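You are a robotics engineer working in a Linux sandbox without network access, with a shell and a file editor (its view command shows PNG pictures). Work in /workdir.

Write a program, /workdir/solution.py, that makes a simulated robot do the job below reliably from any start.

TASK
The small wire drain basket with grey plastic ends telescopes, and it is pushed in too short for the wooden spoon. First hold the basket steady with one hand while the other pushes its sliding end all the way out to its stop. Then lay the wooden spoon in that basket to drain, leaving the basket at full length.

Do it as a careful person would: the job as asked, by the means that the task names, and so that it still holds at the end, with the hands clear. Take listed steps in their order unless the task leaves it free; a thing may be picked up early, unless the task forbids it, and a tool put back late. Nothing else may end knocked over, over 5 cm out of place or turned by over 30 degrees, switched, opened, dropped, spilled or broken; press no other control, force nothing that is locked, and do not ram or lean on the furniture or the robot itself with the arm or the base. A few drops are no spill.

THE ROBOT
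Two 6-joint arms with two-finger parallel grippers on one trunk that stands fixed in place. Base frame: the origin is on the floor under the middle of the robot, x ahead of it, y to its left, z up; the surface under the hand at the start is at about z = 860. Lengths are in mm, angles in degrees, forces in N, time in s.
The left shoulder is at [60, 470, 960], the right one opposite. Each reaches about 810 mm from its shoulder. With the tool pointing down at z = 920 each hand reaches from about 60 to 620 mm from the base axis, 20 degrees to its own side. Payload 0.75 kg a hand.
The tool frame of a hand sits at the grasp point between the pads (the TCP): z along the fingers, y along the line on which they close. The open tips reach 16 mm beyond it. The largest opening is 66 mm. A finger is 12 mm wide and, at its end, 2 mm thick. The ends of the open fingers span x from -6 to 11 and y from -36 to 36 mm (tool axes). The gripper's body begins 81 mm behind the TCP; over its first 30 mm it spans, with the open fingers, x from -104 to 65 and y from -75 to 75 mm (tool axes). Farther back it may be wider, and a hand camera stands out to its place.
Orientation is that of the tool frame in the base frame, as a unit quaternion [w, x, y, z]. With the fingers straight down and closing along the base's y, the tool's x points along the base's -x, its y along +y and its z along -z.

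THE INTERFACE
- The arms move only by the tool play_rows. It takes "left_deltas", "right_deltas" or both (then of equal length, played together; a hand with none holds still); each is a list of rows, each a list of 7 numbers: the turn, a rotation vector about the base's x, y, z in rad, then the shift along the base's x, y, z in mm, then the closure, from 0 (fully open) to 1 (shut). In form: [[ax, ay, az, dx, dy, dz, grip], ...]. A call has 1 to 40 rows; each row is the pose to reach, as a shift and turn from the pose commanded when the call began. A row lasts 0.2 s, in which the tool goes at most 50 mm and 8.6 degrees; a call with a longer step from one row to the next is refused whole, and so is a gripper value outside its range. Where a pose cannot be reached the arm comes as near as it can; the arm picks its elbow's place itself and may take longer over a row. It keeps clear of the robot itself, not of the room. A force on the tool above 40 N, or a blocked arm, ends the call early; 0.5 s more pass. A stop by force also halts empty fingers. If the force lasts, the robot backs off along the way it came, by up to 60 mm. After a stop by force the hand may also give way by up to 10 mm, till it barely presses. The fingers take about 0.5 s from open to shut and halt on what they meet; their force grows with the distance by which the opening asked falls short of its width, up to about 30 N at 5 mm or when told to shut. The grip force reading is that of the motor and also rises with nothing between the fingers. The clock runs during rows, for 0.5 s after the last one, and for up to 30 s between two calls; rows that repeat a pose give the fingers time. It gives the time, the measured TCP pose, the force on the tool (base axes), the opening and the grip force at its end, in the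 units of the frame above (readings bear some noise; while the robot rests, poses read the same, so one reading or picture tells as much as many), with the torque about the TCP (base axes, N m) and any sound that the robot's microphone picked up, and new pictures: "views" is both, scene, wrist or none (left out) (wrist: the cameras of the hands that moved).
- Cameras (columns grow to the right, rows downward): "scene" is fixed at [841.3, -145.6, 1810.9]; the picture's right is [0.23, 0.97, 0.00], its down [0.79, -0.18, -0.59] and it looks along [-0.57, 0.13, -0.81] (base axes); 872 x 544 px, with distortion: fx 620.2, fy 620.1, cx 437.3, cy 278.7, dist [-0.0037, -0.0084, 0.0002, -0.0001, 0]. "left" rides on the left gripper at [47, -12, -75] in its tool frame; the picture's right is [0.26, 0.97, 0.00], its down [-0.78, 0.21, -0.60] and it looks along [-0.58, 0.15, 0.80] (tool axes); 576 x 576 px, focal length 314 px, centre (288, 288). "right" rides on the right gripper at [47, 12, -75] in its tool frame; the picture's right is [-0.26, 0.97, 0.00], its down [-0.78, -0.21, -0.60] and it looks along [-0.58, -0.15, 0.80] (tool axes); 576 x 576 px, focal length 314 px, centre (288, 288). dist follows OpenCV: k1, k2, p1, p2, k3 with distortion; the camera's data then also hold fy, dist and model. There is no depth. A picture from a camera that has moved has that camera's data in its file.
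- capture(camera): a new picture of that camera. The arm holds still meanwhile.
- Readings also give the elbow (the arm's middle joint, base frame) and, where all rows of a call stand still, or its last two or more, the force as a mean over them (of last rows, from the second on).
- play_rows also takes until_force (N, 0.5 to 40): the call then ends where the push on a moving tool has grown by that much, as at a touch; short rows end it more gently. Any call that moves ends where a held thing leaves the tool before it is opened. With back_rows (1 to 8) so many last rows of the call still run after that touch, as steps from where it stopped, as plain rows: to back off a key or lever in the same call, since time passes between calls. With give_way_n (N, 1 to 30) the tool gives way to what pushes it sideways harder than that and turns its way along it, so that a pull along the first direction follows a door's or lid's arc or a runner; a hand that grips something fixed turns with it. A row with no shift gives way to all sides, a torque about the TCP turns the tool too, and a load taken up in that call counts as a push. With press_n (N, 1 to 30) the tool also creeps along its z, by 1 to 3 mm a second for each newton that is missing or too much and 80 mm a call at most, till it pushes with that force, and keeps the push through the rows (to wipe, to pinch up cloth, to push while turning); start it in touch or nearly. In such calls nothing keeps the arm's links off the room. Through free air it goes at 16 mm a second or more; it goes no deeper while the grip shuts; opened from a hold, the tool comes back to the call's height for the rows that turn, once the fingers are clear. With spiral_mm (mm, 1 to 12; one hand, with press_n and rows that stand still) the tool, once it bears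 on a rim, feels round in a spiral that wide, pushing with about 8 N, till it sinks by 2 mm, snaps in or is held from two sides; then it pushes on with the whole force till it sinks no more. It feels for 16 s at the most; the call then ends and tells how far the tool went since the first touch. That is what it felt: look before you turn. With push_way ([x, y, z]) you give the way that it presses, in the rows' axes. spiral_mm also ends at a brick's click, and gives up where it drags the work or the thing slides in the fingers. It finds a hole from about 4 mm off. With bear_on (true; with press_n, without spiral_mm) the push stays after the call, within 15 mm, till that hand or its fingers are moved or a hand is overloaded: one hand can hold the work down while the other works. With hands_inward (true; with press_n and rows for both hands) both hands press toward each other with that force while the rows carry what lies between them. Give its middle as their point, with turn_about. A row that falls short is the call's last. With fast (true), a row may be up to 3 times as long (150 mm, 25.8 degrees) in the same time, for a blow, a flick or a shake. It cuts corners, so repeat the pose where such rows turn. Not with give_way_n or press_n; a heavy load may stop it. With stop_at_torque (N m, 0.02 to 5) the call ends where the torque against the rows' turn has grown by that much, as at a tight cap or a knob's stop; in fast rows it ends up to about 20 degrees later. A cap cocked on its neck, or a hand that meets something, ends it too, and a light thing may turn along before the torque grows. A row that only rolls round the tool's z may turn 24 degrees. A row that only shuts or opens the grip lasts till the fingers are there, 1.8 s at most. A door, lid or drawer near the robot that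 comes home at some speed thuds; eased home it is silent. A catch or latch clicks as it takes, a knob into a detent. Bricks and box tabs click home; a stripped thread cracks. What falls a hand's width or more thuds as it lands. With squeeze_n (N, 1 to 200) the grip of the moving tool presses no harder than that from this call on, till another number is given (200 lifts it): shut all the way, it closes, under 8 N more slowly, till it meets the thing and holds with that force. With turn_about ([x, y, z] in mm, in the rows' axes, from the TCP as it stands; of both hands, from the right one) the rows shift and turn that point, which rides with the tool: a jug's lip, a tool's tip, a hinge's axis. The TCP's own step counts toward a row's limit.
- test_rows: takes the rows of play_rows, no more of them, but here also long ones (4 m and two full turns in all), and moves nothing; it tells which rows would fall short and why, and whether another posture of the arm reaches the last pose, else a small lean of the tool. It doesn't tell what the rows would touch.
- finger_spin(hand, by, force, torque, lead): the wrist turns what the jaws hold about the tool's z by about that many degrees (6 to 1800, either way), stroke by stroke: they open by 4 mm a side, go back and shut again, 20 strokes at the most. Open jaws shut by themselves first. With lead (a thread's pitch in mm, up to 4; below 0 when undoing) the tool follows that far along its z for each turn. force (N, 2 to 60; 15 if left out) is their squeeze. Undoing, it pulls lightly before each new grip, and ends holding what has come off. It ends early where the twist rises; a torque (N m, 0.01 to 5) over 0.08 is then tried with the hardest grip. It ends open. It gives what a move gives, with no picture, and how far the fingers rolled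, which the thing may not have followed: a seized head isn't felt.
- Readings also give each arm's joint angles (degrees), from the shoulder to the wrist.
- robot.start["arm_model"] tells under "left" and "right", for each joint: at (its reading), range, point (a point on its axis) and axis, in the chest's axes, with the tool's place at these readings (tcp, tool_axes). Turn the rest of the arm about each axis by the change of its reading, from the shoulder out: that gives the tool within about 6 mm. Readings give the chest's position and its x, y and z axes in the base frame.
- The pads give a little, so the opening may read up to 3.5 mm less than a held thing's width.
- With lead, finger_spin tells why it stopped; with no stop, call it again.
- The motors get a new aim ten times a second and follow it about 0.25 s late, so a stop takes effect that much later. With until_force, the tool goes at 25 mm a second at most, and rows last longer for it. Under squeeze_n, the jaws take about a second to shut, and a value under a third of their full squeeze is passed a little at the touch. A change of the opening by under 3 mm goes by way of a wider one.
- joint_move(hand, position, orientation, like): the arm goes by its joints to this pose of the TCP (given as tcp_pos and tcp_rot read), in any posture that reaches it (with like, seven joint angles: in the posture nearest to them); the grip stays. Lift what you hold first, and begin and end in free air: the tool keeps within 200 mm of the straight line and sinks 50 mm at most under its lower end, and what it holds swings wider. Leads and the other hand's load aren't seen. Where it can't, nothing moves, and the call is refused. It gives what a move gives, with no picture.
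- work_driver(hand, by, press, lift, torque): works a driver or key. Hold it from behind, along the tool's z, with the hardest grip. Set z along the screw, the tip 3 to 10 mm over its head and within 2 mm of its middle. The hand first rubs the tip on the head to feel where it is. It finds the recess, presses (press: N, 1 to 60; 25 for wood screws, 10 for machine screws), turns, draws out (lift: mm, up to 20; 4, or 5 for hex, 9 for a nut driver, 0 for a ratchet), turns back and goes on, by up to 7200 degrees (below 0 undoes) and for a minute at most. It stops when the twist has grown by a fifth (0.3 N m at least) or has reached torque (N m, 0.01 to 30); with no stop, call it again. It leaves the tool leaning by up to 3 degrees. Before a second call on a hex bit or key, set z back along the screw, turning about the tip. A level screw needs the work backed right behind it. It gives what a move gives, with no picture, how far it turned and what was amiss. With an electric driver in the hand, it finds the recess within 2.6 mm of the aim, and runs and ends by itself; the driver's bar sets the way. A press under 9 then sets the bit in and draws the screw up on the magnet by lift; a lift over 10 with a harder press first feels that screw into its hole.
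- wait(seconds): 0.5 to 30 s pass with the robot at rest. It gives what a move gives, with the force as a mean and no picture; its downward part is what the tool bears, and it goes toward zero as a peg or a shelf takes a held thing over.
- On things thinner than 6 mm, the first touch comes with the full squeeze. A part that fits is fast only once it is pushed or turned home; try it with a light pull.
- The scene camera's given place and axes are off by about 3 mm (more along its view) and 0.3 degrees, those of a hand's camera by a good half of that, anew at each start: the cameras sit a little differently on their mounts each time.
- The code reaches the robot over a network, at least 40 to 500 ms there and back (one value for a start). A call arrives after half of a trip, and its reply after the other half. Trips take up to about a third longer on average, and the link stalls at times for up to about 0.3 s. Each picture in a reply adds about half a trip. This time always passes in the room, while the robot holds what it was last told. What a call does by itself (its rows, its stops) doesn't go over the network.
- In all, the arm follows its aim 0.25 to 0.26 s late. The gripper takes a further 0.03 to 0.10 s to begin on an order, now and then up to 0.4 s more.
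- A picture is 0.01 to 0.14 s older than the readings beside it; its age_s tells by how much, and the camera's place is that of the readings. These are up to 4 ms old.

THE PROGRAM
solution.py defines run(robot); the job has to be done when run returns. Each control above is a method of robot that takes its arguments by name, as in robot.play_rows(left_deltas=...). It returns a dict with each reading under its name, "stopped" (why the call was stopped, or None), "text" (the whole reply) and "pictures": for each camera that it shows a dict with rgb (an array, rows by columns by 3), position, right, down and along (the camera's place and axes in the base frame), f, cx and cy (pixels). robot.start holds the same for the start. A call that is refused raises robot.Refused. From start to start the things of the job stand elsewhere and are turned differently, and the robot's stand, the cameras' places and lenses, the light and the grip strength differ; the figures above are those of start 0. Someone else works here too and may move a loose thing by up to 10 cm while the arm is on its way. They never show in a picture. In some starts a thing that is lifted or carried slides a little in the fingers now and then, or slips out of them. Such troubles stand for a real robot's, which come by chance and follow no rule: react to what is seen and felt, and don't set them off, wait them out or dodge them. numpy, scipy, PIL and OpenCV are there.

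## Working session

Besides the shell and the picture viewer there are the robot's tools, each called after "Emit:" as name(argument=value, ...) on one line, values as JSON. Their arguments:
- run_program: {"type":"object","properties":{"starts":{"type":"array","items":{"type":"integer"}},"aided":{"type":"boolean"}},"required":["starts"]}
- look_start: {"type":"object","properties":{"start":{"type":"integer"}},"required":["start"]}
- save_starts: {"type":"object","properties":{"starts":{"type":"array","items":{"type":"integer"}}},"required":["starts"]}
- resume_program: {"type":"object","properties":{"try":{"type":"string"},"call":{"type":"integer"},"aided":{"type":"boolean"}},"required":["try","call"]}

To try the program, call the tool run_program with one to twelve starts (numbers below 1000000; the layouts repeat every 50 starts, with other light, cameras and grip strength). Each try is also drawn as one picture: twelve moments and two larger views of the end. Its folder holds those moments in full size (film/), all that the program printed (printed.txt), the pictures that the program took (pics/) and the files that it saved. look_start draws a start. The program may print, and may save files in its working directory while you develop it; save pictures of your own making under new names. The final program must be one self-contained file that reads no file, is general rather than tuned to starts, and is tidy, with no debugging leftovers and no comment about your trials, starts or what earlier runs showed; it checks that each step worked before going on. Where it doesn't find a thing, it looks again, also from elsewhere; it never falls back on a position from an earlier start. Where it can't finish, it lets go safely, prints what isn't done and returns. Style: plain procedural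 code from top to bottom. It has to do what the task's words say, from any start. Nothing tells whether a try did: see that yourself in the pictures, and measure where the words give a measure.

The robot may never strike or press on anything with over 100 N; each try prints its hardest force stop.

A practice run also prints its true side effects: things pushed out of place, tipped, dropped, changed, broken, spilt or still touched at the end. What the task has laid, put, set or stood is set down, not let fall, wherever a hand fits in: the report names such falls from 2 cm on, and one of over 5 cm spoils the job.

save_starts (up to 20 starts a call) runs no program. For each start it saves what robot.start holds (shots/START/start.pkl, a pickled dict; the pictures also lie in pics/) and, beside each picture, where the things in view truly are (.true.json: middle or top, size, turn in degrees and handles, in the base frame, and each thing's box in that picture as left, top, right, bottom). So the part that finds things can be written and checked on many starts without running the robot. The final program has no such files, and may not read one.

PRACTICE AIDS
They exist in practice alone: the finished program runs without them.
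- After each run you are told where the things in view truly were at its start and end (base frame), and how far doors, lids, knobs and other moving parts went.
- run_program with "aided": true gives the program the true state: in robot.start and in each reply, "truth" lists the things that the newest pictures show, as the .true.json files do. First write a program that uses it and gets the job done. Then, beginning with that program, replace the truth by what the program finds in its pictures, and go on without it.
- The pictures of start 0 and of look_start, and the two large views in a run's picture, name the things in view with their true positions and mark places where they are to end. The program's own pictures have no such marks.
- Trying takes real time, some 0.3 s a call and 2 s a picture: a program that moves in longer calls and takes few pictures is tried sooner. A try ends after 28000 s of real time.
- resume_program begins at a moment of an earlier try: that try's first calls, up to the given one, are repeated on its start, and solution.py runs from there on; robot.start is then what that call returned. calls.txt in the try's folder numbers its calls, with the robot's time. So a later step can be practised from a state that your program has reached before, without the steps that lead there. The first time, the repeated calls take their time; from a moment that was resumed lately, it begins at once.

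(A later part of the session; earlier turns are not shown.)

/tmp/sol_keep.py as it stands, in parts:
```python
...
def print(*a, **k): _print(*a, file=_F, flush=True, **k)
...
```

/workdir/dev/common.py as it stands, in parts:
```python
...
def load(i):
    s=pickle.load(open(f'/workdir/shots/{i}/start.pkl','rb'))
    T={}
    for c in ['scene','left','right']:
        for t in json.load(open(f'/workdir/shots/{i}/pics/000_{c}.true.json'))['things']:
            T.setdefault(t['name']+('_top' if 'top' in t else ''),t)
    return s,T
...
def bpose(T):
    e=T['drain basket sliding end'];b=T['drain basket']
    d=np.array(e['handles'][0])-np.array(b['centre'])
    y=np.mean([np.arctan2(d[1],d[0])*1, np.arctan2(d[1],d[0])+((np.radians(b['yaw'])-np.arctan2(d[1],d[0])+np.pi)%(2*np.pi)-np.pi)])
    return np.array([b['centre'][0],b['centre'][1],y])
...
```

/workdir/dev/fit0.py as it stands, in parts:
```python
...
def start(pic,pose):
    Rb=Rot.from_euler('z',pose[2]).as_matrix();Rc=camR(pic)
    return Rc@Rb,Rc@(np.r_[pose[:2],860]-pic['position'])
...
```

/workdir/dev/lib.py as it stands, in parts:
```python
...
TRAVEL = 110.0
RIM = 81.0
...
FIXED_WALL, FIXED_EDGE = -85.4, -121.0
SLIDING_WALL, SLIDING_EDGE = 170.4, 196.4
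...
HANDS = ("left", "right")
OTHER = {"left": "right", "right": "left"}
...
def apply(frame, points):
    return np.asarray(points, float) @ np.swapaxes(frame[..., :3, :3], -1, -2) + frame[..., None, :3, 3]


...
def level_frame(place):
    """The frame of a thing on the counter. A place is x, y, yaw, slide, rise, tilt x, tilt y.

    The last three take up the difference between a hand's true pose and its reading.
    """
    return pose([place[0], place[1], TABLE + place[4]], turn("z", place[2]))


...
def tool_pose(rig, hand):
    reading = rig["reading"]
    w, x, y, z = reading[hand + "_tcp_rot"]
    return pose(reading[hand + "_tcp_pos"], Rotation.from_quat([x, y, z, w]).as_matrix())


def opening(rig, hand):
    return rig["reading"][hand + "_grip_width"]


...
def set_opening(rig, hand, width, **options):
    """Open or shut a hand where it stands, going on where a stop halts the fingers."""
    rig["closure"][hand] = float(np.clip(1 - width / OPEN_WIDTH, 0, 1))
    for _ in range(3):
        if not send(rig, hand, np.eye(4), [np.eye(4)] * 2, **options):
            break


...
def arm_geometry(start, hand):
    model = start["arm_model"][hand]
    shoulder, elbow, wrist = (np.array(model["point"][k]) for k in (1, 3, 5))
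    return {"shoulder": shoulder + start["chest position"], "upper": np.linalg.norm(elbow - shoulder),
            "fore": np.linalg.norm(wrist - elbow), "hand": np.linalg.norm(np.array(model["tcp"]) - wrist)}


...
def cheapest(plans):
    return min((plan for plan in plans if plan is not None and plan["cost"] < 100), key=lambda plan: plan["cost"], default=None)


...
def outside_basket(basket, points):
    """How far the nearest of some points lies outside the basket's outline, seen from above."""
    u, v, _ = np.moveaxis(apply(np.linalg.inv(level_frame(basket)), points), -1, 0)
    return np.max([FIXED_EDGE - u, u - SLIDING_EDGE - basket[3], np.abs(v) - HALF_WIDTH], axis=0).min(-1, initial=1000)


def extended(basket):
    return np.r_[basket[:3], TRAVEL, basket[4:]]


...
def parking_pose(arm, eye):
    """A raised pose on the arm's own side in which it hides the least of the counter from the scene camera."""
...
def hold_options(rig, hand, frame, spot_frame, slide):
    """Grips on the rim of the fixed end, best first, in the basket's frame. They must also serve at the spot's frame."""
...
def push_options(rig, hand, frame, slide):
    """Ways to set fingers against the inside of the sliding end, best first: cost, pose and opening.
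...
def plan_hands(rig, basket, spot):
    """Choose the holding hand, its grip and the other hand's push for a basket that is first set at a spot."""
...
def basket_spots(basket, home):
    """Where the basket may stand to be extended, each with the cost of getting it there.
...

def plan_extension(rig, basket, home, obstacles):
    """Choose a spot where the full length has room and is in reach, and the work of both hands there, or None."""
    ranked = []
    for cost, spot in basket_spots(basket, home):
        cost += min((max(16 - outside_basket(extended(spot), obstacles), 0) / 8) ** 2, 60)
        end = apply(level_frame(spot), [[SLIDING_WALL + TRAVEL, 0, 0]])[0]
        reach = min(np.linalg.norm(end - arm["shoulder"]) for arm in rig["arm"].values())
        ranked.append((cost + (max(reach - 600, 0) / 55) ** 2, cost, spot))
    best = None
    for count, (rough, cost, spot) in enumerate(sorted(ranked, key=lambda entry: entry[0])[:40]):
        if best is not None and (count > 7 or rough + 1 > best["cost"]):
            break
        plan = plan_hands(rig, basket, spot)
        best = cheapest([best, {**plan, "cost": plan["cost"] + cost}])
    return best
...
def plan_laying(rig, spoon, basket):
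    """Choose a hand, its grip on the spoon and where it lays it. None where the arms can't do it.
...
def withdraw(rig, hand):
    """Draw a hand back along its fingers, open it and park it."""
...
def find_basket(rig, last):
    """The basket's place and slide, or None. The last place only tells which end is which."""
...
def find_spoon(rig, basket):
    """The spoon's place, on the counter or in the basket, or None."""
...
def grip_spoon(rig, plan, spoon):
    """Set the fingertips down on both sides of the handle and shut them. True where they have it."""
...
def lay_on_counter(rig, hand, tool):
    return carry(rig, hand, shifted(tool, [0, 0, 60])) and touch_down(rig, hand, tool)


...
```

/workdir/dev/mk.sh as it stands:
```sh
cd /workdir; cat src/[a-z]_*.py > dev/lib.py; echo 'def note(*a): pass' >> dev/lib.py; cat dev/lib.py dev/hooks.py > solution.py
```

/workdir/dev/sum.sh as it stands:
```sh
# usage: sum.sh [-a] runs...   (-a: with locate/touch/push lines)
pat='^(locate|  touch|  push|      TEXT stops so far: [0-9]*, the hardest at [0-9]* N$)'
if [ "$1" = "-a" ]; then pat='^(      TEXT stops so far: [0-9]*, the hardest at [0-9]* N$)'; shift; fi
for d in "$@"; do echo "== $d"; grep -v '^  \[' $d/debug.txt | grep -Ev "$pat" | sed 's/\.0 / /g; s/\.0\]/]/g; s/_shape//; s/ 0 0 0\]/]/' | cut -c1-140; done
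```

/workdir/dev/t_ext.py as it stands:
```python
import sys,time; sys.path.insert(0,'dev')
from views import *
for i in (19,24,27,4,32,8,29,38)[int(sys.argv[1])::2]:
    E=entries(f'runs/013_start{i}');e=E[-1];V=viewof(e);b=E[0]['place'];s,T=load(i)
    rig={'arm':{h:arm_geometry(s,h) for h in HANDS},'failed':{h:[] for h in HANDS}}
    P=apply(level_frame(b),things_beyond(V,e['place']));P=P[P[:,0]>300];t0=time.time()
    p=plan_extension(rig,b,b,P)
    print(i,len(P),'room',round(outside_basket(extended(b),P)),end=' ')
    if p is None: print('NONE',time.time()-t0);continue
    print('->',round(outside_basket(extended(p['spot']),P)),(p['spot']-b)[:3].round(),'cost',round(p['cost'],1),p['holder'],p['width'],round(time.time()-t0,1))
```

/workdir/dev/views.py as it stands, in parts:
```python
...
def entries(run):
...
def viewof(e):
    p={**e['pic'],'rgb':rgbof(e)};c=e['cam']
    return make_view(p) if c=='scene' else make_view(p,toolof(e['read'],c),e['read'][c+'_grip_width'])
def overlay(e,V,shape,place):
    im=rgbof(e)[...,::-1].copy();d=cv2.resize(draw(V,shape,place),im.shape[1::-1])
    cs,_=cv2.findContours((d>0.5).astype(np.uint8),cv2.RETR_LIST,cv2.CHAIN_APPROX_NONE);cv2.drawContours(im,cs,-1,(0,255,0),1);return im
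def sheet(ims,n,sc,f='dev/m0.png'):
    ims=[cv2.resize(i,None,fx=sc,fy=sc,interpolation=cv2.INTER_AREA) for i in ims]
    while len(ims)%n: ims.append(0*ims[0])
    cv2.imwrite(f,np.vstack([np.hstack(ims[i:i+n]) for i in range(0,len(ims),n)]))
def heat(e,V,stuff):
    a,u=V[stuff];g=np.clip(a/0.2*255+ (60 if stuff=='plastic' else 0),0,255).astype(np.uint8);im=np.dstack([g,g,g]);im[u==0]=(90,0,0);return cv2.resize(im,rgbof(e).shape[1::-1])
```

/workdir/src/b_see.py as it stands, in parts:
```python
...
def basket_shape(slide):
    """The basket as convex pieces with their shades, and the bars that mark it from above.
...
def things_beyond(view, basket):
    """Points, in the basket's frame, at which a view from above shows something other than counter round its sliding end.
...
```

```bash
cd /workdir; python3 dev/brief.py 017; grep -il "thud\|left the tool" runs/017*/debug.txt; sh dev/sum.sh -a runs/017_start22; sh dev/sum.sh -a runs/017_start37 | head -70
```

```text
9: fb-1/0.88 fs0.82 r53 r53 EXT r c0.7 w0 [0 0 0] h30 bk7 fb110/0.81 fs0.82 MV l c2.7 bed g16 l16 STOP[73]the held thing left the tool; the commanded p relF S270,-132,869,-109,0 fb110/0.81 fs0.85 MV l c2.7 bed g16 l16 relT S441,68,876,-68,2 fb110/0.77 fs0.84 Done.
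10: fb1/0.88 fs0.93 r14 r14 EXT l c1.0 w66 [0 0 0] lo0.13 ag0.45 fb0/0.89 fs0.93 r29 r29 EXT l c0.9 w0 [0 0 0] h33 bk10 fb112/0.88 fs0.93 MV r c2.5 bed g17 l16 relT S425,-53,878,76,6 fb112/0.82 fs0.84 Done.
22: fb0/0.89 fs0.95 r21 Not done: extending the basket and laying the spoon in it. The basket is out of reach.
25: fb0/0.90 fs0.94 r54 r54 EXT r c0.3 w0 [0 0 0] h30 bk6 fb110/0.91 fs0.95 MV r c2.9 spot g16 l16 relT S268,-62,869,-85,0 fb110/0.91 fs0.92 MV l c0.2 bed g16 l16 relT S445,124,876,-87,2 fb110/0.84 fs0.85 Done.
28: fb0/0.89 fs0.93 r33 r33 EXT l c0.5 w0 [0 0 0] h31 bk3 fb110/0.72 fs0.93 MV r c0.5 bed g16 l16 relT S454,-114,879,-83,2 fb110/0.68 fs0.93 Done.
29: fb0/0.87 fs0.97 r-11 r17 EXT r c5.1 w26 [-24 0 7] lo0.10 ag0.70 fb1/0.81 fs0.97 r10 r10 EXT r c3.9 w0 [0 0 0] h32 bk11 fb111/0.76 fs0.97 MV r c4.0 spot g16 l16 relT S329,-93,869,-78,0 fb111/0.77 fs0.96 MV l c1.2 bed g16 l16 relT S531,209,877,5,1 fb112/0.66 fs0.78 Done.
30: fb0/0.86 fs0.93 r33 r33 EXT l c0.5 w0 [0 0 0] h30 bk5 fb109/0.83 fs0.93 MV r c2.3 bed g16 l16 relT S449,-36,878,-95,2 fb109/0.79 fs0.91 Done.
31: fb-1/0.87 fs0.92 MV l c12.9 spot g17 STOP[24]the held thing left the tool; the commanded p l0. relF S313,-202,869,-82,0 fb-1/0.87 fs0.93 MV r c8.0 spot g16 STOP[50]the held thing left the tool; the commanded p l0. relF S314,-203,869,-83,0 fb-1/0.87 fs0.93 MV r c8.5 spot g16 l16 relT S386,-243,869,-125,0 fb-1/0.87 fs0.91 r26 r26 EXT l c2.6 w66 [0 0 0] h37 bk6 fb110/0.82 fs0.91 MV r c2.7 bed g16 l16 lo0.57 ag0.57 relT S406,18,879,-117,4 fb110/0.76 fs0.51 Done.
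33: fb0/0.89 fs0.97 r44 r44 EXT l c1.8 w66 [0 0 0] h33 bk5 fb109/0.87 fs0.97 MV l c2.1 bed ag0.96 relF S285,-62,869,-89,0 fb109/0.87 fs0.96 MV l c1.6 bed g16 l16 relT S462,117,878,-85,10 fb109/0.83 fs0.93 Done.
34: fb-3/0.80 fs0.90 r57 r57 EXT l c0.8 w66 [0 0 0] ag0.87 h30 ag0.89 bk4 fb106/0.81 fs0.90 MV l c1.8 bed g16 l16 lo0.63 ag0.63 lo0.59 ag0.59 relT S440,35,877,-89,2 fb106/0.76 fs0.72 Done.
35: fb0/0.79 fs0.95 r36 r36 EXT l c1.0 w66 [0 0 0] h32 bk2 fb109/0.78 fs0.95 MV l c3.7 bed g16 l16 lo0.53 ag0.53 relT S504,37,877,-79,2 fb109/0.73 fs0.91 Done.
37: fb1/0.88 fs0.89 ag0.94 r68 r68 EXT l c5.2 w66 [0 0 0] ag0.90 h45 bk3 fb110/0.80 fs0.91 MV l c4.3 bed g17 STOP[71]the held thing left the tool; the commanded p l0. relF S287,-159,869,-71,0 fb109/0.80 fs0.91 MV l c5.3 bed g17 STOP[97]the held thing left the tool; the commanded p l0. relF S284,-154,869,-72,0 fb109/0.81 fs0.89 MV l c6.5 bed g16 STOP[122]the held thing left the tool; the commanded p l0. relF S282,-152,869,-71,0 fb109/0.80 fs0.91 MV r c6.7 spot g16 l16 relT S285,-157,869,-72,0 fb109/0.80 fs0.91 MV r c6.8 spot g16 l16 relT S286,-153,869,-73,0 fb109/0.80 fs0.90 MV r c6.9 spot g16 l16 relT S286,-152,869,-73,0 fb110/0.80 fs0.90 MV r c6.9 spot g16 l0. relF S280,-145,869,-80,0 fb109/0.80 fs0.87 MV l c5.6 bed g16 STOP[280]the held thing left the tool; the commanded p l0. relF S279,-136,869,-103,0 fb109/0.80 fs0.79 MV l c3.5 bed ag0.98 g17 STOP[305]the held thing left the tool; the commanded p l0. relF S278,-134,869,-100,0 fb109/0.80 fs0.78 MV l c4.9 bed ag0.98 g17 l16 ag0.74 relT S401,123,876,5,2 fb109/0.73 fs0.80 Done.
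runs/017_start31/debug.txt
runs/017_start37/debug.txt
runs/017_start9/debug.txt
== runs/017_start22
find_basket [502.2 268.6 16.8 0] 0.89  | B501,263,17,-0 S291,-115,869,-85,0
find_spoon [294.2 -108.8 -85.1 0] 0.95 
locate left basket [498.6 277.3 15.1 0 3.2 -3.3 -2.2] 0.88 
room 20.70 
Not done: extending the basket and laying the spoon in it. The basket is out of reach.
== runs/017_start37
find_basket [494.3 104.2 178.5 1.3] 0.88  | B493,120,179,-0 S291,-167,869,-67,0
find_spoon [296.1 -174.1 -67 0] 0.89 
locate left basket [492.2 130.2 178.9 1.3 -2.3 0.4 3.7] 0.94 
  again [492.1 130.2 -181.1 1.3 -2.3 0.4 3.7] 0.94 
room 67.92 
room then 67.92 
extend left 5.19 66.00 [0 0 0] 
locate left basket [493.7 128.3 179.8 1.3 -8 -2.7 3.6] 0.90 
  again [493.5 128.4 179.8 1.3 -8 -2.7 3.5] 0.90 
locate left basket [495.7 126 180 1.3 -7.3 -2.7 4] 0.86 
locate left basket [495.9 126 179.7 1.3 -6.9 -2.7 4.4] 0.83 
held 45.70  | B497,120,178,0 S291,-167,869,-67,0
locate right basket [500.6 117.7 177.4 1.3 -6 0 -1.3] 0.93  | B498,119,178,0 S291,-167,869,-67,0
locate right basket [500.4 118.4 177.4 1.3 -3.7 -0.4 -1.1] 0.88 
  push -5.65 5.26 0.90  | B496,118,177,99 S291,-167,869,-67,0
  push 0.28 5.93 0.89  | B496,118,177,105 S291,-167,869,-67,0
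  push 5.21 4.94 0.99  | B496,118,177,110 S291,-167,869,-67,0
  push 5.42 0.21 0.98 
  push 5.49 0.07 2.17  | B495,115,177,110 S291,-167,869,-67,0
  backed 3.03  | B494,115,177,110 S291,-167,869,-67,0
find_basket [499.3 99.4 179.1 109.5] 0.80  | B498,116,179,110 S291,-167,869,-67,0
find_spoon [296 -173.7 -66.9 0] 0.91 
move left 4.30 True [-28 0 17.4] [0.5 0 -0.9] [97.5 0 11] 
locate left spoon [298.5 -155.6 -65.4 0 -4.9 2.2 1.7] 0.93 
locate left spoon [300 -155 -65.2 0 -3.1 2.3 1.7] 0.83 
locate left spoon [300.1 -153 -65 0 -1.7 1.7 1.2] 0.77 
  touch [0.8 -2.1 15.7] [-4.8 12.8 2] 
  touch [1.5 -0.7 12.7] [0.5 -5.8 5.4] 
  touch [0.4 1.2 8.2] [1.6 -6.6 6.5] 
  touch [0.2 0.7 3.5] [1.3 -3.9 6.2] 
  touch [0.1 0.2 0] [-1.2 6.2 7.4] 
  touch [0.1 -0.3 -0.2] [5 -8.9 14.4] 
gripped 17.20  | B498,116,179,110 S285,-168,869,-67,0
      TEXT stopped in row 10 (left hand): the held thing left the tool; the commanded pose is now the measured one
lifted 0.00  | B498,116,179,110 S287,-159,869,-71,0
released False 
find_basket [499.2 99.5 179.1 109.3] 0.80 
find_spoon [292.6 -167.1 -71.8 0] 0.91 
move left 5.27 True [-28 0 17.4] [0.5 0 -0.9] [97.5 0 11] 
locate left spoon [292.6 -149.2 -70.4 0 -4.6 2 0.9] 0.94 
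locate left spoon [295.8 -147.9 -70.2 0 -3 2.1 1.5] 0.87 
locate left spoon [296.3 -145.8 -69.8 0 -1.3 1.7 1.2] 0.80 
  touch [-0.2 -0.7 11.3] [-6.8 18.7 0.5] 
  touch [-0.3 -1.9 10.5] [1.7 -4.4 6.2] 
  touch [-0.1 0.2 5] [1.5 -6.5 5.7] 
  touch [0.2 -0.2 1.2] [1.1 -5 5.6] 
  touch [0.4 0.2 0.2] [-10 20.7 4] 
gripped 17.10  | B498,116,179,110 S285,-158,869,-71,0
      TEXT stopped in row 10 (left hand): the held thing left the tool; the commanded pose is now the measured one
lifted 0.00  | B498,116,179,110 S284,-154,869,-72,0
released False 
find_basket [499.2 99.4 179.1 109.4] 0.81 
find_spoon [290.1 -161.9 -71.9 0] 0.89 
move left 6.52 True [-28 0 17.4] [0.5 0 -0.9] [97.5 0 11] 
locate left spoon [290.1 -144.1 -70.4 0 -4.4 2 1] 0.94 
locate left spoon [293.8 -143.4 -70.2 0 -3.2 2.2 1.6] 0.87 
locate left spoon [294.1 -141.8 -69.9 0 -1.4 2 1.3] 0.81 
  touch [0.4 -0.7 12.6] [-8.2 22.2 0.4] 
  touch [0.8 -1 9.7] [3.4 -6.2 6.4] 
  touch [-1.7 2 2.4] [-5.4 15.6 1.6] 
  touch [1.2 -2.6 1.6] [3.6 -7.1 5.6] 
gripped 16.20  | B498,116,179,110 S281,-155,869,-71,1
      TEXT stopped in row 10 (left hand): the held thing left the tool; the commanded pose is now the measured one
lifted 0.00  | B498,116,179,110 S282,-152,869,-71,0
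released False 
find_basket [499.2 99.4 179.1 109.3] 0.80 
find_spoon [287.4 -160 -71.7 0] 0.91 
move right 6.72 False [-20 0 16] [0 0 -1] [287.4 -150 860] 
locate right spoon [288.1 -151.9 -71.7 0 0.8 -0.5 -0.1] 0.98 
```

```bash
cd /workdir; cat > dev/slips.py <<'EOF'
import re,glob,sys
import numpy as np
rows=[]
for d in sorted(glob.glob('runs/01[4-9]_*')+glob.glob('runs/0[2-9]*_*')):
    try: L=open(d+'/debug.txt').read().split('\n')
    except: continue
    for i,l in enumerate(L):
        if l.startswith('move'): mv=re.findall(r'\[([^\]]*)\]',l);hand=l.split()[1][0]
        if l.startswith('gripped'):
            j=next(k for k in range(i,len(L)) if L[k].startswith('released'))
            lost=[x for x in L[i:j] if x.startswith('  [') and re.search(r'w=0\.\d',x) or 'left the tool' in x]
            t=[x for x in L[:i] if x.startswith('  touch')][-1]
            g=[float(x) for x in mv[0].split()];z=[float(x) for x in mv[1].split()]
            rows.append((bool(lost),d[5:].replace('start',''),hand,round(g[0]+16*z[0]),z[0],z[1],float(t.split(']')[0].split()[-1]),float(l.split()[1])))
print('slipped');[print(*r[1:]) for r in rows if r[0]]
print('held');print(' | '.join(' '.join(map(str,r[1:])) for r in rows if not r[0]))
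EOF
python3 dev/slips.py; grep -A4 "^gripped" runs/017_start9/debug.txt | head -6 | cut -c1-200;  grep -A2 "^gripped" runs/017_start37/debug.txt | grep "t=" | cut -c1-150
```

```text
slipped
015_3 l -20 0.3 0.2 2.4 17.0
016_16 l -20 0.2 0.2 -0.9 17.3
016_16 l -20 0.2 0.0 2.7 16.3
017_31 l -20 0.6 0.2 2.8 17.1
017_31 r -20 0.0 0.0 0.6 16.4
017_37 l -20 0.5 0.0 -0.2 17.2
017_37 l -20 0.5 0.0 0.2 17.1
017_37 l -20 0.5 0.0 1.6 16.2
017_37 r -20 0.0 0.0 -0.3 16.5
017_37 l -20 0.6 -0.2 -0.7 16.3
017_37 l -20 0.4 0.2 4.7 17.8
017_9 l -20 0.4 0.2 -7.1 16.4
held
014_19 r -20 0.0 0.0 -0.2 16.0 | 014_19 l -20 0.4 0.0 1.5 16.0 | 014_2 l -20 0.6 0.2 -0.8 16.6 | 014_27 r -20 0.0 0.0 -2.1 15.9 | 014_27 l -20 0.3 0.2 1.6 16.5 | 014_32 l -20 0.3 0.0 4.4 16.0 | 015_14 r -20 -0.3 0.0 -0.4 16.3 | 015_14 l -20 0.1 0.0 0.2 16.2 | 015_14 l -20 0.3 0.0 -0.4 16.9 | 015_15 r -20 0.0 0.0 -0.8 16.3 | 015_15 r 10 -0.6 0.2 1.0 17.4 | 015_17 r -20 0.0 0.0 0.3 16.1 | 015_17 r -20 0.3 0.0 2.0 16.4 | 015_23 r 25 -0.4 0.2 1.2 18.5 | 015_23 l -20 0.1 0.2 0.1 16.7 | 015_24 l -20 0.2 0.0 1.7 16.2 | 015_26 r -20 0.0 0.0 -2.2 16.4 | 015_26 l -20 0.3 0.0 0.9 16.4 | 015_3 l -20 0.2 0.2 0.4 17.0 | 015_4 l -20 0.3 0.0 0.2 16.0 | 015_5 l -20 0.0 0.0 1.0 16.2 | 015_5 l -20 0.2 0.0 -1.0 16.0 | 015_8 l -20 0.2 0.0 -1.5 15.9 | 016_1 r -5 -0.5 0.0 3.3 16.3 | 016_10 r -20 0.2 0.2 0.9 16.8 | 016_11 l -20 0.2 0.0 -0.4 16.5 | 016_12 l -20 0.2 0.0 4.6 16.2 | 016_13 l -20 0.2 0.2 -2.4 16.8 | 016_16 l -20 0.2 0.0 -2.1 16.5 | 016_18 l -20 0.3 0.0 4.6 16.3 | 016_20 l -20 0.5 0.2 4.4 16.8 | 016_21 l -20 0.3 0.0 5.3 16.4 | 016_6 l -20 0.2 0.0 -1.0 16.2 | 016_7 r -5 -0.3 0.2 1.9 17.8 | 016_9 l -20 0.4 0.2 -7.3 16.3 | 017_10 r -20 0.2 0.2 -0.2 17.1 | 017_25 r -20 0.0 0.0 -1.1 16.1 | 017_25 l -20 0.1 0.0 3.7 16.1 | 017_28 r -20 -0.2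 0.0 2.7 16.6 | 017_29 r -20 0.0 0.0 1.1 16.3 | 017_29 l -20 0.3 0.0 3.5 16.3 | 017_30 r -5 -0.4 0.0 -0.6 16.6 | 017_31 r -20 0.4 0.0 -1.2 16.0 | 017_31 r -5 -0.4 0.0 2.1 16.5 | 017_33 l -20 0.1 0.0 0.1 16.2 | 017_34 l -20 0.4 0.0 3.1 16.4 | 017_35 l -20 0.3 0.2 2.8 16.9 | 017_37 r -20 0.0 0.0 -0.2 16.3 | 017_37 r -20 0.0 0.0 0.9 16.6 | 017_37 r -20 0.0 0.0 0.2 16.6 | 017_37 l -20 0.4 0.2 4.9 17.6 | 017_9 l -20 0.3 0.2 -1.7 16.6
gripped 16.40  | B461,-29,106,110 S247,-144,871,-101,7
  [72] t=140.1 l n=10 d=[  0   1 113] pos=[250.1, -115.7, 954.6] F=[ 0  0 -9] w=16.4  
lifted 16.40  | B461,-29,106,110 S244,-141,950,-101,6
  [73] t=141.7 l n=15 d=[187 192  13] pos=[245.8, -96.7, 1020.3] F=[0 2 3] w=0.0  stopped in row 5 (left hand): the held thing left the tool; the commanded pose is now the measured one
      TEXT heard: thud / stopped in row 5 (left hand): the held thing left the tool; the commanded pose is now the measured one
--
  [71] t=145.8 l n=10 d=[  0   1 115] pos=[286.3, -127.7, 955.4] F=[  4 -12   6] w=0.0  stopped in row 10 (left hand): the held thing left the tool; t
  [97] t=191.4 l n=10 d=[  0   1 114] pos=[287.5, -117.7, 939.4] F=[  5 -13   5] w=0.0  stopped in row 10 (left hand): the held thing left the tool; t
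  [122] t=234.8 l n=10 d=[  0   1 114] pos=[285.9, -117.5, 944.9] F=[  4 -11   5] w=0.0  stopped in row 10 (left hand): the held thing left the tool; 
  [148] t=278.9 r n=10 d=[  0   0 100] pos=[280.8, -133.6, 958.6] F=[  0  -1 -10] w=16.1  
  [182] t=334.4 r n=10 d=[ 0  0 99] pos=[283.1, -138.2, 958.0] F=[ 0  0 -9] w=16.6  
  [218] t=392.3 r n=10 d=[  0   0 100] pos=[282.8, -133.8, 958.0] F=[  0   0 -10] w=16.3  
  [254] t=451.5 r n=10 d=[  0   0 100] pos=[284.8, -134.3, 959.1] F=[ 0 -1 -9] w=0.0  
  [280] t=496.8 l n=10 d=[ -1   1 113] pos=[281.3, -106.7, 970.7] F=[ 1 -3  1] w=0.0  stopped in row 10 (left hand): the held thing left the tool; the
  [305] t=545.7 l n=10 d=[  0   1 113] pos=[289.1, -98.0, 942.4] F=[  4 -10   6] w=0.0  stopped in row 9 (left hand): the held thing left the tool; th
  [331] t=596.2 l n=10 d=[  0   1 113] pos=[287.9, -91.9, 959.7] F=[ -1   2 -10] w=16.4  
```

```bash
cd /workdir; python3 - <<'EOF'
import glob,pickle
out=[]
for d in sorted(glob.glob('runs/01[567]_*')):
    L=pickle.load(open(d+'/log.pkl','rb'))
    f=[(r[h+'_finger_force']) for n,c,p,r,t in L for h in('left','right') if 10<r[h+'_grip_width']<22]
    if f: out.append(f"{d[5:].replace('start','')}:{sum(f)/len(f):.0f}")
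print(*out)
EOF
sed -n 68,73p runs/017_start37/calls.txt | cut -c1-200; ls runs/017_start37/film runs/017_start37 | head -40
```

```text
015_14:21 015_15:28 015_17:33 015_23:23 015_24:31 015_26:24 015_3:27 015_4:33 015_5:33 015_8:33 016_1:33 016_10:32 016_11:33 016_12:22 016_13:30 016_16:23 016_18:33 016_20:33 016_21:25 016_6:33 016_7:20 016_9:33 017_10:32 017_25:22 017_28:23 017_29:22 017_30:33 017_31:33 017_33:32 017_34:25 017_35:33 017_37:23 017_9:28
68 140.8 s play_rows
69 141.6 s play_rows
70 142.9 s play_rows
71 145.8 s play_rows
72 147.0 s play_rows
73 148.8 s play_rows
runs/017_start37:
calls.txt
debug.txt
film
film.png
log.pkl
notes.pkl
pics
printed.txt
solution.py

runs/017_start37/film:
00_0s.png
01_52s.png
02_99s.png
03_156s.png
04_202s.png
05_263s.png
06_339s.png
07_419s.png
08_465s.png
09_537s.png
10_589s.png
11_640s.png
```

```bash
cd /workdir; cat > solution.py <<'EOF'
import numpy as np, cv2
def run(robot):
    ims=[]
    for k in range(9):
        r=robot.play_rows(left_deltas=[[0,0,0,0,0,(28 if k==0 else 10)*s,1] for s in (0.5,1)],views="wrist")
        t=[x for x in r.get('truth',[]) if x['name']=='wooden spoon']
        print(k,r['time'],r['left_tcp_pos'],r['left_grip_width'],r['left_finger_force'],r['stopped'],[(x['centre'],x['yaw'],x['tilt']) for x in t])
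        ims.append(r['pictures']['left']['rgb'][...,::-1])
    cv2.imwrite('lift.png',np.vstack([np.hstack([cv2.resize(i,(400,400)) for i in ims[j:j+3]]) for j in (0,3,6)]))
EOF
```

```text
(no output)
```

Emit:
resume_program(try="017_start37", call=70, aided=true)

```text
start 37: the program ran to its end; ended at 144 s after 9 calls; force stops 1, the hardest at 40 N; side effects: none; picture: runs/018_start37/film.png
truly, at the start (base frame, mm): drain basket middle [493.0, 120.0, 900.0], turned 179.0 degrees; drain basket sliding end middle [394.0, 122.0, 894.0], slid to -0.0 (shut 0.0, open 110.0); wooden spoon middle [291.0, -167.0, 869.0], turned -67.0 degrees; drain basket top [451.0, 121.0, 871.0], turned 179.0 degrees; toaster browning dial middle [601.0, -110.0, 898.0], turned to 100.0 degrees (shut 0.0, open 250.0); toaster cancel button middle [605.0, -50.0, 898.0], slid to -0.0 (shut 0.0, open 2.0)
truly, at the end (base frame, mm): drain basket middle [492.0, 100.0, 900.0], turned -179.0 degrees; drain basket sliding end middle [284.0, 98.0, 894.0], slid to 109.3 (shut 0.0, open 110.0); wooden spoon middle [291.0, -167.0, 869.0], turned -67.0 degrees; toaster browning dial middle [601.0, -110.0, 898.0], turned to 100.0 degrees (shut 0.0, open 250.0); toaster cancel button middle [605.0, -50.0, 898.0], slid to -0.0 (shut 0.0, open 2.0); tea drawer middle [427.0, -70.0, 691.0], slid to 0.0 (shut 0.0, open 420.0)
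truly, parts that move: drain basket sliding end slides from 0 (shut) to 110 (open) mm: -0 at the start, -0.6 to 110 on the way, 109.3 at the end; toaster browning dial turns from 0 (shut) to 250 (open) degrees: 100 at the start, 100 to 100 on the way, 100 at the end; toaster cancel button slides from 0 (shut) to 2 (open) mm: -0 at the start, -0 to -0 on the way, -0 at the end; toaster lever slides from 0 (shut) to 76 (open) mm: -0 at the start, -0 to -0 on the way, -0 at the end; tea drawer slides from 0 (shut) to 420 (open) mm: 0 at the start, 0 to 0 on the way, 0 at the end
0 134.3 [271.0, -127.3, 944.7] 0.0 17.6 None [([291.0, -167.0, 869.0], -67.0, 0)]
1 135.5 [271.1, -126.9, 950.8] 0.0 18.0 None [([291.0, -167.0, 869.0], -67.0, 0)]
2 136.6 [271.1, -127.0, 959.0] 0.0 18.2 None [([291.0, -167.0, 869.0], -67.0, 0)]
3 137.7 [271.3, -127.5, 970.1] 0.0 17.6 None [([291.0, -167.0, 869.0], -67.0, 0)]
4 138.8 [271.4, -127.8, 981.6] 0.0 17.6 None [([291.0, -167.0, 869.0], -67.0, 0)]
5 139.9 [271.6, -128.1, 994.6] 0.0 18.7 None [([291.0, -167.0, 869.0], -67.0, 0)]
6 141.2 [271.7, -128.4, 1009.9] 0.0 18.0 None [([291.0, -167.0, 869.0], -67.0, 0)]
7 142.3 [271.8, -128.5, 1024.7] 0.0 18.4 None [([291.0, -167.0, 869.0], -67.0, 0)]
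8 143.4 [271.7, -128.0, 1034.3] 0.0 18.0 None [([291.0, -167.0, 869.0], -67.0, 0)]
```

```bash
cd /workdir; sh dev/mk.sh; cat dev/lib.py > solution.py; cat >> solution.py <<'EOF'

def run(robot):
    arms = {hand: arm_geometry(robot.start, hand) for hand in HANDS}
    eye = np.array(robot.start["pictures"]["scene"]["position"])
    rig = {"robot": robot, "reading": robot.start, "arm": arms, "parking": {hand: parking_pose(arms[hand], eye) for hand in HANDS},
           "senses": {hand: np.ones(6) for hand in HANDS}, "closure": {hand: 0.0 for hand in HANDS}, "failed": {hand: [] for hand in HANDS}}
    for hand in HANDS: withdraw(rig, hand)
    basket = find_basket(rig, None); spoon = find_spoon(rig, basket)
    plan = plan_laying(rig, spoon, extended(basket)); hand = plan["hand"]
    print(grip_spoon(rig, plan, spoon), opening(rig, hand), tool_pose(rig, hand)[:3, 3])
    ims=[]
    for k in range(9):
        r=robot.play_rows(**{hand+"_deltas":[[0,0,0,0,0,(30 if k==0 else 12)*s,1] for s in (0.5,1)]},views="wrist")
        t=[x for x in r.get('truth',[]) if x['name']=='wooden spoon']
        print(k,r['time'],r[hand+'_tcp_pos'],r[hand+'_grip_width'],r['stopped'],[(x['centre'],x['yaw'],x['tilt']) for x in t])
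        ims.append(r['pictures'][hand]['rgb'][...,::-1])
    cv2.imwrite('lift.png',np.vstack([np.hstack([cv2.resize(i,(400,400)) for i in ims[j:j+3]]) for j in (0,3,6)]))
    lay_on_counter(rig, hand, level_frame(spoon) @ plan["grip"]); set_opening(rig, hand, 40); withdraw(rig, hand)
EOF
```

```text
(no output)
```

Emit:
run_program(starts=[37,16], aided=true)

```text
start 37: the program ran to its end; ended at 85 s after 50 calls; force stops 0; side effects: none; picture: runs/019_start37/film.png
truly, at the start (base frame, mm): drain basket middle [493.0, 120.0, 900.0], turned 179.0 degrees; drain basket sliding end middle [394.0, 122.0, 894.0], slid to -0.0 (shut 0.0, open 110.0); wooden spoon middle [291.0, -167.0, 869.0], turned -67.0 degrees; drain basket top [451.0, 121.0, 871.0], turned 179.0 degrees; toaster browning dial middle [601.0, -110.0, 898.0], turned to 100.0 degrees (shut 0.0, open 250.0); toaster cancel button middle [605.0, -50.0, 898.0], slid to -0.0 (shut 0.0, open 2.0)
truly, at the end (base frame, mm): drain basket middle [493.0, 120.0, 900.0], turned 179.0 degrees; drain basket sliding end middle [394.0, 122.0, 894.0], slid to -0.0 (shut 0.0, open 110.0); wooden spoon middle [282.0, -188.0, 869.0], turned -69.0 degrees; dishcloth middle [534.0, 580.0, 863.0]; slice of bread middle [580.0, 416.0, 873.0]; bread plate middle [580.0, 415.0, 870.0], turned 180.0 degrees
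truly, parts that move: drain basket sliding end slides from 0 (shut) to 110 (open) mm: -0 at the start, -0 to -0 on the way, -0 at the end; toaster browning dial turns from 0 (shut) to 250 (open) degrees: 100 at the start, 100 to 100 on the way, 100 at the end; toaster cancel button slides from 0 (shut) to 2 (open) mm: -0 at the start, -0 to -0 on the way, -0 at the end; tea drawer slides from 0 (shut) to 420 (open) mm: 0 at the start, 0 to 0 on the way, 0 at the end; toaster lever slides from 0 (shut) to 76 (open) mm: -0 at the start, -0 to -0 on the way, -0 at the end
True 17.8 [ 285.5 -127.7  875.1]
0 47.0 [284.6, -122.2, 880.4] 17.4 None [([284.0, -162.0, 874.0], -67.0, 2)]
1 48.1 [285.1, -123.0, 889.4] 17.2 None [([285.0, -163.0, 883.0], -67.0, 2)]
2 49.3 [285.3, -123.5, 897.4] 17.2 None [([285.0, -163.0, 891.0], -67.0, 2)]
3 50.4 [285.4, -123.5, 905.0] 17.1 None [([286.0, -163.0, 898.0], -67.0, 3)]
4 51.6 [285.8, -124.1, 917.2] 17.1 None [([286.0, -164.0, 910.0], -66.0, 3)]
5 52.7 [285.9, -124.1, 929.0] 17.3 None [([287.0, -164.0, 922.0], -66.0, 3)]
6 53.8 [286.6, -125.7, 946.1] 17.3 None [([288.0, -165.0, 939.0], -66.0, 3)]
7 55.0 [286.7, -126.2, 960.3] 17.3 None [([288.0, -166.0, 954.0], -66.0, 2)]
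8 56.0 [287.0, -126.5, 976.9] 17.2 None [([288.0, -166.0, 970.0], -66.0, 2)]

start 16: the program ran to its end; ended at 97 s after 48 calls; force stops 0; side effects: none; picture: runs/019_start16/film.png
truly, at the start (base frame, mm): drain basket middle [455.0, -31.0, 900.0], turned 89.0 degrees; drain basket sliding end middle [458.0, 68.0, 894.0], slid to -0.0 (shut 0.0, open 110.0); wooden spoon middle [251.0, -103.0, 869.0], turned -108.0 degrees; drain basket top [456.0, 11.0, 871.0], turned 89.0 degrees; toaster browning dial middle [602.0, -60.0, 898.0], turned to 100.0 degrees (shut 0.0, open 250.0); toaster cancel button middle [605.0, 0.0, 898.0], slid to -0.0 (shut 0.0, open 2.0)
truly, at the end (base frame, mm): drain basket middle [455.0, -31.0, 900.0], turned 89.0 degrees; drain basket sliding end middle [458.0, 68.0, 894.0], slid to -0.0 (shut 0.0, open 110.0); wooden spoon middle [236.0, -124.0, 869.0], turned -108.0 degrees; drain basket top [456.0, 11.0, 871.0], turned 89.0 degrees; small plate middle [547.0, -400.0, 876.0], turned -160.0 degrees; small plate middle [548.0, -400.0, 870.0], turned 180.0 degrees
truly, parts that move: drain basket sliding end slides from 0 (shut) to 110 (open) mm: -0 at the start, -0 to -0 on the way, -0 at the end; toaster browning dial turns from 0 (shut) to 250 (open) degrees: 100 at the start, 100 to 100 on the way, 100 at the end; toaster cancel button slides from 0 (shut) to 2 (open) mm: -0 at the start, -0 to -0 on the way, -0 at the end; tea drawer slides from 0 (shut) to 420 (open) mm: 0 at the start, 0 to 0 on the way, 0 at the end; toaster lever slides from 0 (shut) to 76 (open) mm: -0 at the start, -0 to -0 on the way, -0 at the end
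True 16.0 [263.2 -66.5 877.2]
0 55.7 [260.8, -62.7, 886.3] 16.0 None [([244.0, -98.0, 878.0], -108.0, 1)]
1 57.0 [261.1, -63.7, 895.6] 16.0 None [([244.0, -99.0, 887.0], -108.0, 2)]
2 58.4 [261.3, -64.3, 905.2] 16.0 None [([244.0, -99.0, 896.0], -108.0, 2)]
3 59.7 [261.7, -64.4, 916.1] 16.0 None [([244.0, -100.0, 907.0], -108.0, 2)]
4 61.2 [262.1, -65.9, 929.0] 16.0 None [([245.0, -101.0, 920.0], -108.0, 2)]
5 62.5 [262.4, -66.7, 942.5] 16.0 None [([245.0, -101.0, 928.0], -109.0, 5)]
6 63.9 [262.4, -67.3, 954.4] 16.0 None [([245.0, -102.0, 940.0], -109.0, 5)]
7 65.3 [262.6, -68.7, 971.1] 16.0 None [([245.0, -103.0, 957.0], -109.0, 4)]
8 66.7 [262.4, -68.1, 982.4] 16.0 None [([245.0, -104.0, 964.0], -108.0, 6)]
```

```bash
cd /workdir; export OMP_NUM_THREADS=1; cat > dev/t_22.py <<'EOF'
import sys,time; sys.path.insert(0,'dev')
from views import *
E=entries('runs/017_start22');e=E[-1];V=viewof(e);b=np.r_[E[0]['place'][:4],0,0,0];s,T=load(22)
rig={'arm':{h:arm_geometry(s,h) for h in HANDS},'failed':{h:[] for h in HANDS}}
P=apply(level_frame(b),things_beyond(V,e['place']));P=P[P[:,0]>300]
t0=time.time();S=basket_spots(b,b);R=[]
for c,spot in S:
    p=plan_hands(rig,b,spot);end = apply(level_frame(spot), [[SLIDING_WALL + TRAVEL, 0, 0]])[0]
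    if p['cost']<100: R.append((round(p['cost'],1),(spot-b)[:3].round().tolist(),round(outside_basket(extended(spot),P)),p['holder'],p['width'],round(np.linalg.norm(end-rig['arm']['left']['shoulder']))))
print(len(S),time.time()-t0,sorted(R)[:12])
for d in ([-48,0,0],[-36,-30,21],[-40,-20,28],[-60,0,0],[-80,0,0]):
    spot=b+np.r_[d,0,0,0,0];F=level_frame(spot)
    print(d,plan_hands(rig,b,spot)['cost'],[(h,len(hold_options(rig,h,level_frame(b),F,0)),[round(o[0],1) for o in hold_options(rig,h,level_frame(b),F,0)[:1]],[round(o[0],1) for o in push_options(rig,OTHER[h],F,0)[:1]]) for h in HANDS])
EOF
python3 dev/t_22.py; python3 - <<'EOF'
import sys; sys.path.insert(0,'dev')
from views import *
ims=[]
for run in ('016_start1','017_start35','017_start31','017_start34','016_start18','016_start20'):
    e=min([e for e in entries('runs/'+run) if e['kind']=='basket' and 10<e['read'][e['cam']+'_grip_width']<22],key=lambda e:e['match']);V=viewof(e)
    ims+=[overlay(e,V,basket_shape(e['place'][3]),e['place']),heat(e,V,'plastic')];print(run,round(e['match'],2),e['place'].round(1))
sheet(ims,4,0.55)
EOF
```

```text
121 23.968228340148926 []
[-48, 0, 0] 100 [('left', 60, [np.float64(0.1)], []), ('right', 0, [], [np.float64(0.9)])]
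[-36, -30, 21] 100 [('left', 60, [np.float64(0.1)], []), ('right', 0, [], [np.float64(0.6)])]
[-40, -20, 28] 100 [('left', 60, [np.float64(0.1)], []), ('right', 0, [], [np.float64(0.5)])]
[-60, 0, 0] 100 [('left', 60, [np.float64(0.1)], []), ('right', 0, [], [np.float64(0.7)])]
[-80, 0, 0] 100 [('left', 60, [np.float64(0.1)], []), ('right', 0, [], [np.float64(0.6)])]
016_start1 0.53 [514.8  78.8 -89.3 110.2 -10.3   0.2  -4.4]
017_start35 0.53 [507.3 108.9 -91.6 108.9   1.2  -4.1  -3.5]
017_start31 0.57 [ 491.2  127.6 -131.2  110.2   -1.9    4.9    0.5]
017_start34 0.59 [446.4 134.8 -90.  106.3   0.5  -3.2  -2.1]
016_start18 0.63 [457.  130.9 -97.  111.1 -11.4  -3.3  -5.1]
016_start20 0.63 [481.4  97.8 105.3 109.7 -10.2  -4.8  -5.5]
```

View /workdir/dev/m0.png

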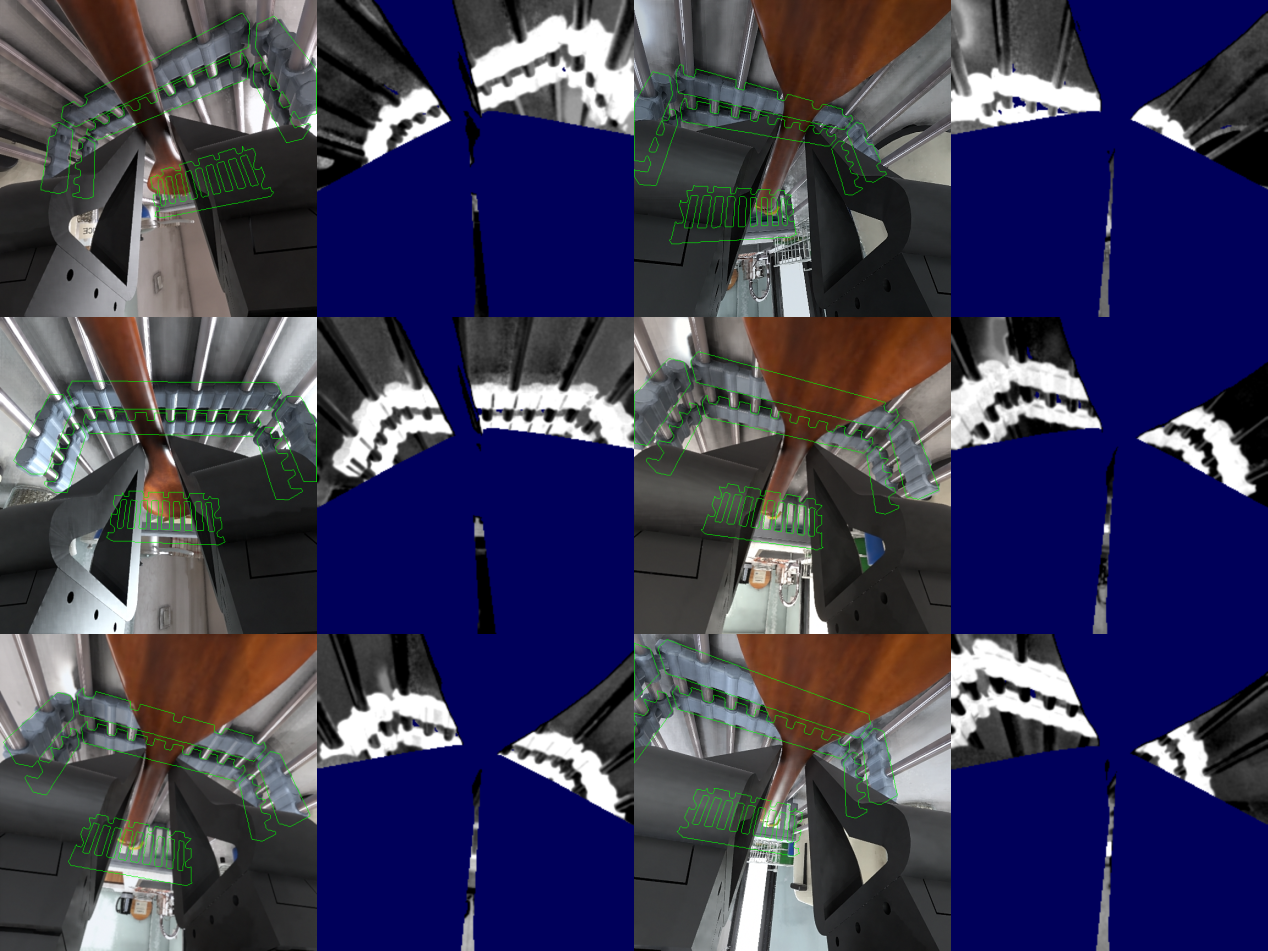

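```bash
cd /workdir; python3 - <<'EOF'
def sub(f,a,b):
    s=open(f).read(); assert s.count(a)==1,(f,a,s.count(a)); open(f,'w').write(s.replace(a,b))
s=open('src/d_plan.py').read();i=s.index('def plan_extension')
open('src/d_plan.py','w').write(s[:i]+'''def plan_shift(rig, basket, spot):
    """Choose a hand and a grip with which to slide the basket to a spot where the other hand can then hold it."""
    after = 2 + plan_hands(rig, spot, spot)["cost"]
    return cheapest({"cost": cost + after, "holder": hand, "grip": grip, "spot": spot} for hand in HANDS
                    for cost, grip in hold_options(rig, hand, level_frame(basket), level_frame(spot), basket[3])[:1])


def plan_extension(rig, basket, home, obstacles):
    """Choose a spot where the full length has room and is in reach, and the work of the hands there, or None."""
    ranked = []
    for cost, spot in basket_spots(basket, home):
        cost += min((max(16 - outside_basket(extended(spot), obstacles), 0) / 8) ** 2, 60)
        ends = apply(level_frame(spot), [[FIXED_WALL, 0, RIM], [SLIDING_WALL + TRAVEL, 0, 0]])
        reaches = [np.linalg.norm(ends - [rig["arm"][hand]["shoulder"], rig["arm"][OTHER[hand]]["shoulder"]], axis=1) for hand in HANDS]
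        ranked.append((cost + ((np.maximum(np.array(reaches) - [720, 600], 0) / [30, 55]) ** 2).sum(1).min(), cost, spot))
    best = None
    for count, (rough, cost, spot) in enumerate(sorted(ranked, key=lambda entry: entry[0])[:60]):
        if best is not None and (count > 7 or rough + 1 > best["cost"]):
            break
        plan = plan_hands(rig, basket, spot)
        if plan["cost"] > 5 and spot is not basket:
            plan = cheapest([plan, plan_shift(rig, basket, spot)]) or plan
        best = cheapest([best, {**plan, "cost": plan["cost"] + cost}])
    return best

''')
EOF
sh dev/mk.sh; export OMP_NUM_THREADS=1; cat > dev/t_mc.py <<'EOF'
import sys,time; sys.path.insert(0,'dev')
from common import *
from lib import *
rng=np.random.default_rng(int(sys.argv[1]));out=[]
for i in range(int(sys.argv[1]),40,2):
    s,T=load(i);tr=bpose(T);t=T['wooden spoon']
    rig={'arm':{h:arm_geometry(s,h) for h in HANDS},'failed':{h:[] for h in HANDS}}
    home=np.array([tr[0],tr[1],np.degrees(tr[2]),0,0,0,0]);o=[]
    for k in range(4):
        b=home+np.r_[rng.normal(0,7,2),0,0,0,0,0];h=b
        if k>0: a=rng.uniform(0,6.28);b=b+np.r_[100*np.cos(a),100*np.sin(a),rng.uniform(-15,15),0,0,0,0]
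        t0=time.time();p=plan_extension(rig,b,h,np.zeros((0,3)))
        o.append('NONE' if p is None else f"{p['cost']:.0f}{'' if 'touch' in p else 's'}"+(f"({time.time()-t0:.0f}s)" if time.time()-t0>6 else ''))
    out.append(f"{i}:"+'/'.join(o))
print(' '.join(out))
EOF
(python3 dev/t_mc.py 0 & python3 dev/t_mc.py 1; wait); (python3 dev/t_ext.py 0 & python3 dev/t_ext.py 1; wait) 2>&1 | tail -12
```

```text
0:1/1/1/1 2:5/3/6/7 4:1/5/1/0 6:0/1/1/1 8:8/6/11s/12s 10:1/1/1/1 12:3/10s(7s)/11s(7s)/9s(6s) 14:1/0/0/0 16:0/2/0/1 18:1/0/1/1 20:1/1/1/0 22:10s/14s/12s/11 24:8/11s(7s)/10/8 26:1/3/1/0 28:0/1/1/0 30:1/0/1/0 32:2/2/2/8 34:1/0/1/1 36:1/1/4/5 38:2/2/0/3
1:1/1/1/1 3:5/9/4/4 5:5/1/1/2 7:1/2/3/2 9:1/1/0/1 11:2/5/2/6 13:0/1/2/0 15:6(6s)/5/6/NONE 17:4/3/4/5 19:4/2/2/1 21:0/1/2/1 23:1/2/1/3 25:0/0/0/0 27:5/7/2/2 29:5/7/3/9s(7s) 31:2/6/6/7 33:2/8/5/3 35:1/2/0/1 37:5(6s)/9/9(7s)/9(6s) 39:1/4/1/1
24 294 room -14 Traceback (most recent call last):
  File "/workdir/dev/t_ext.py", line 10, in <module>
    print('->',round(outside_basket(extended(p['spot']),P)),(p['spot']-b)[:3].round(),'cost',round(p['cost'],1),p['holder'],p['width'],round(time.time()-t0,1))
                                                                                                                            ~^^^^^^^^^
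KeyError: 'width'
19 517 room -50 -> 0 [-24.  12.  21.] cost 14.5 right 26 7.9
27 2481 room -51 -> 19 [-24.  12.  14.] cost 4.9 right 26 0.4
32 1968 room -47 -> 13 [  0.   0. -14.] cost 4.2 right 26 2.2
29 1954 room -19 -> 22 [-24.   0.   7.] cost 5.1 right 26 0.2
```

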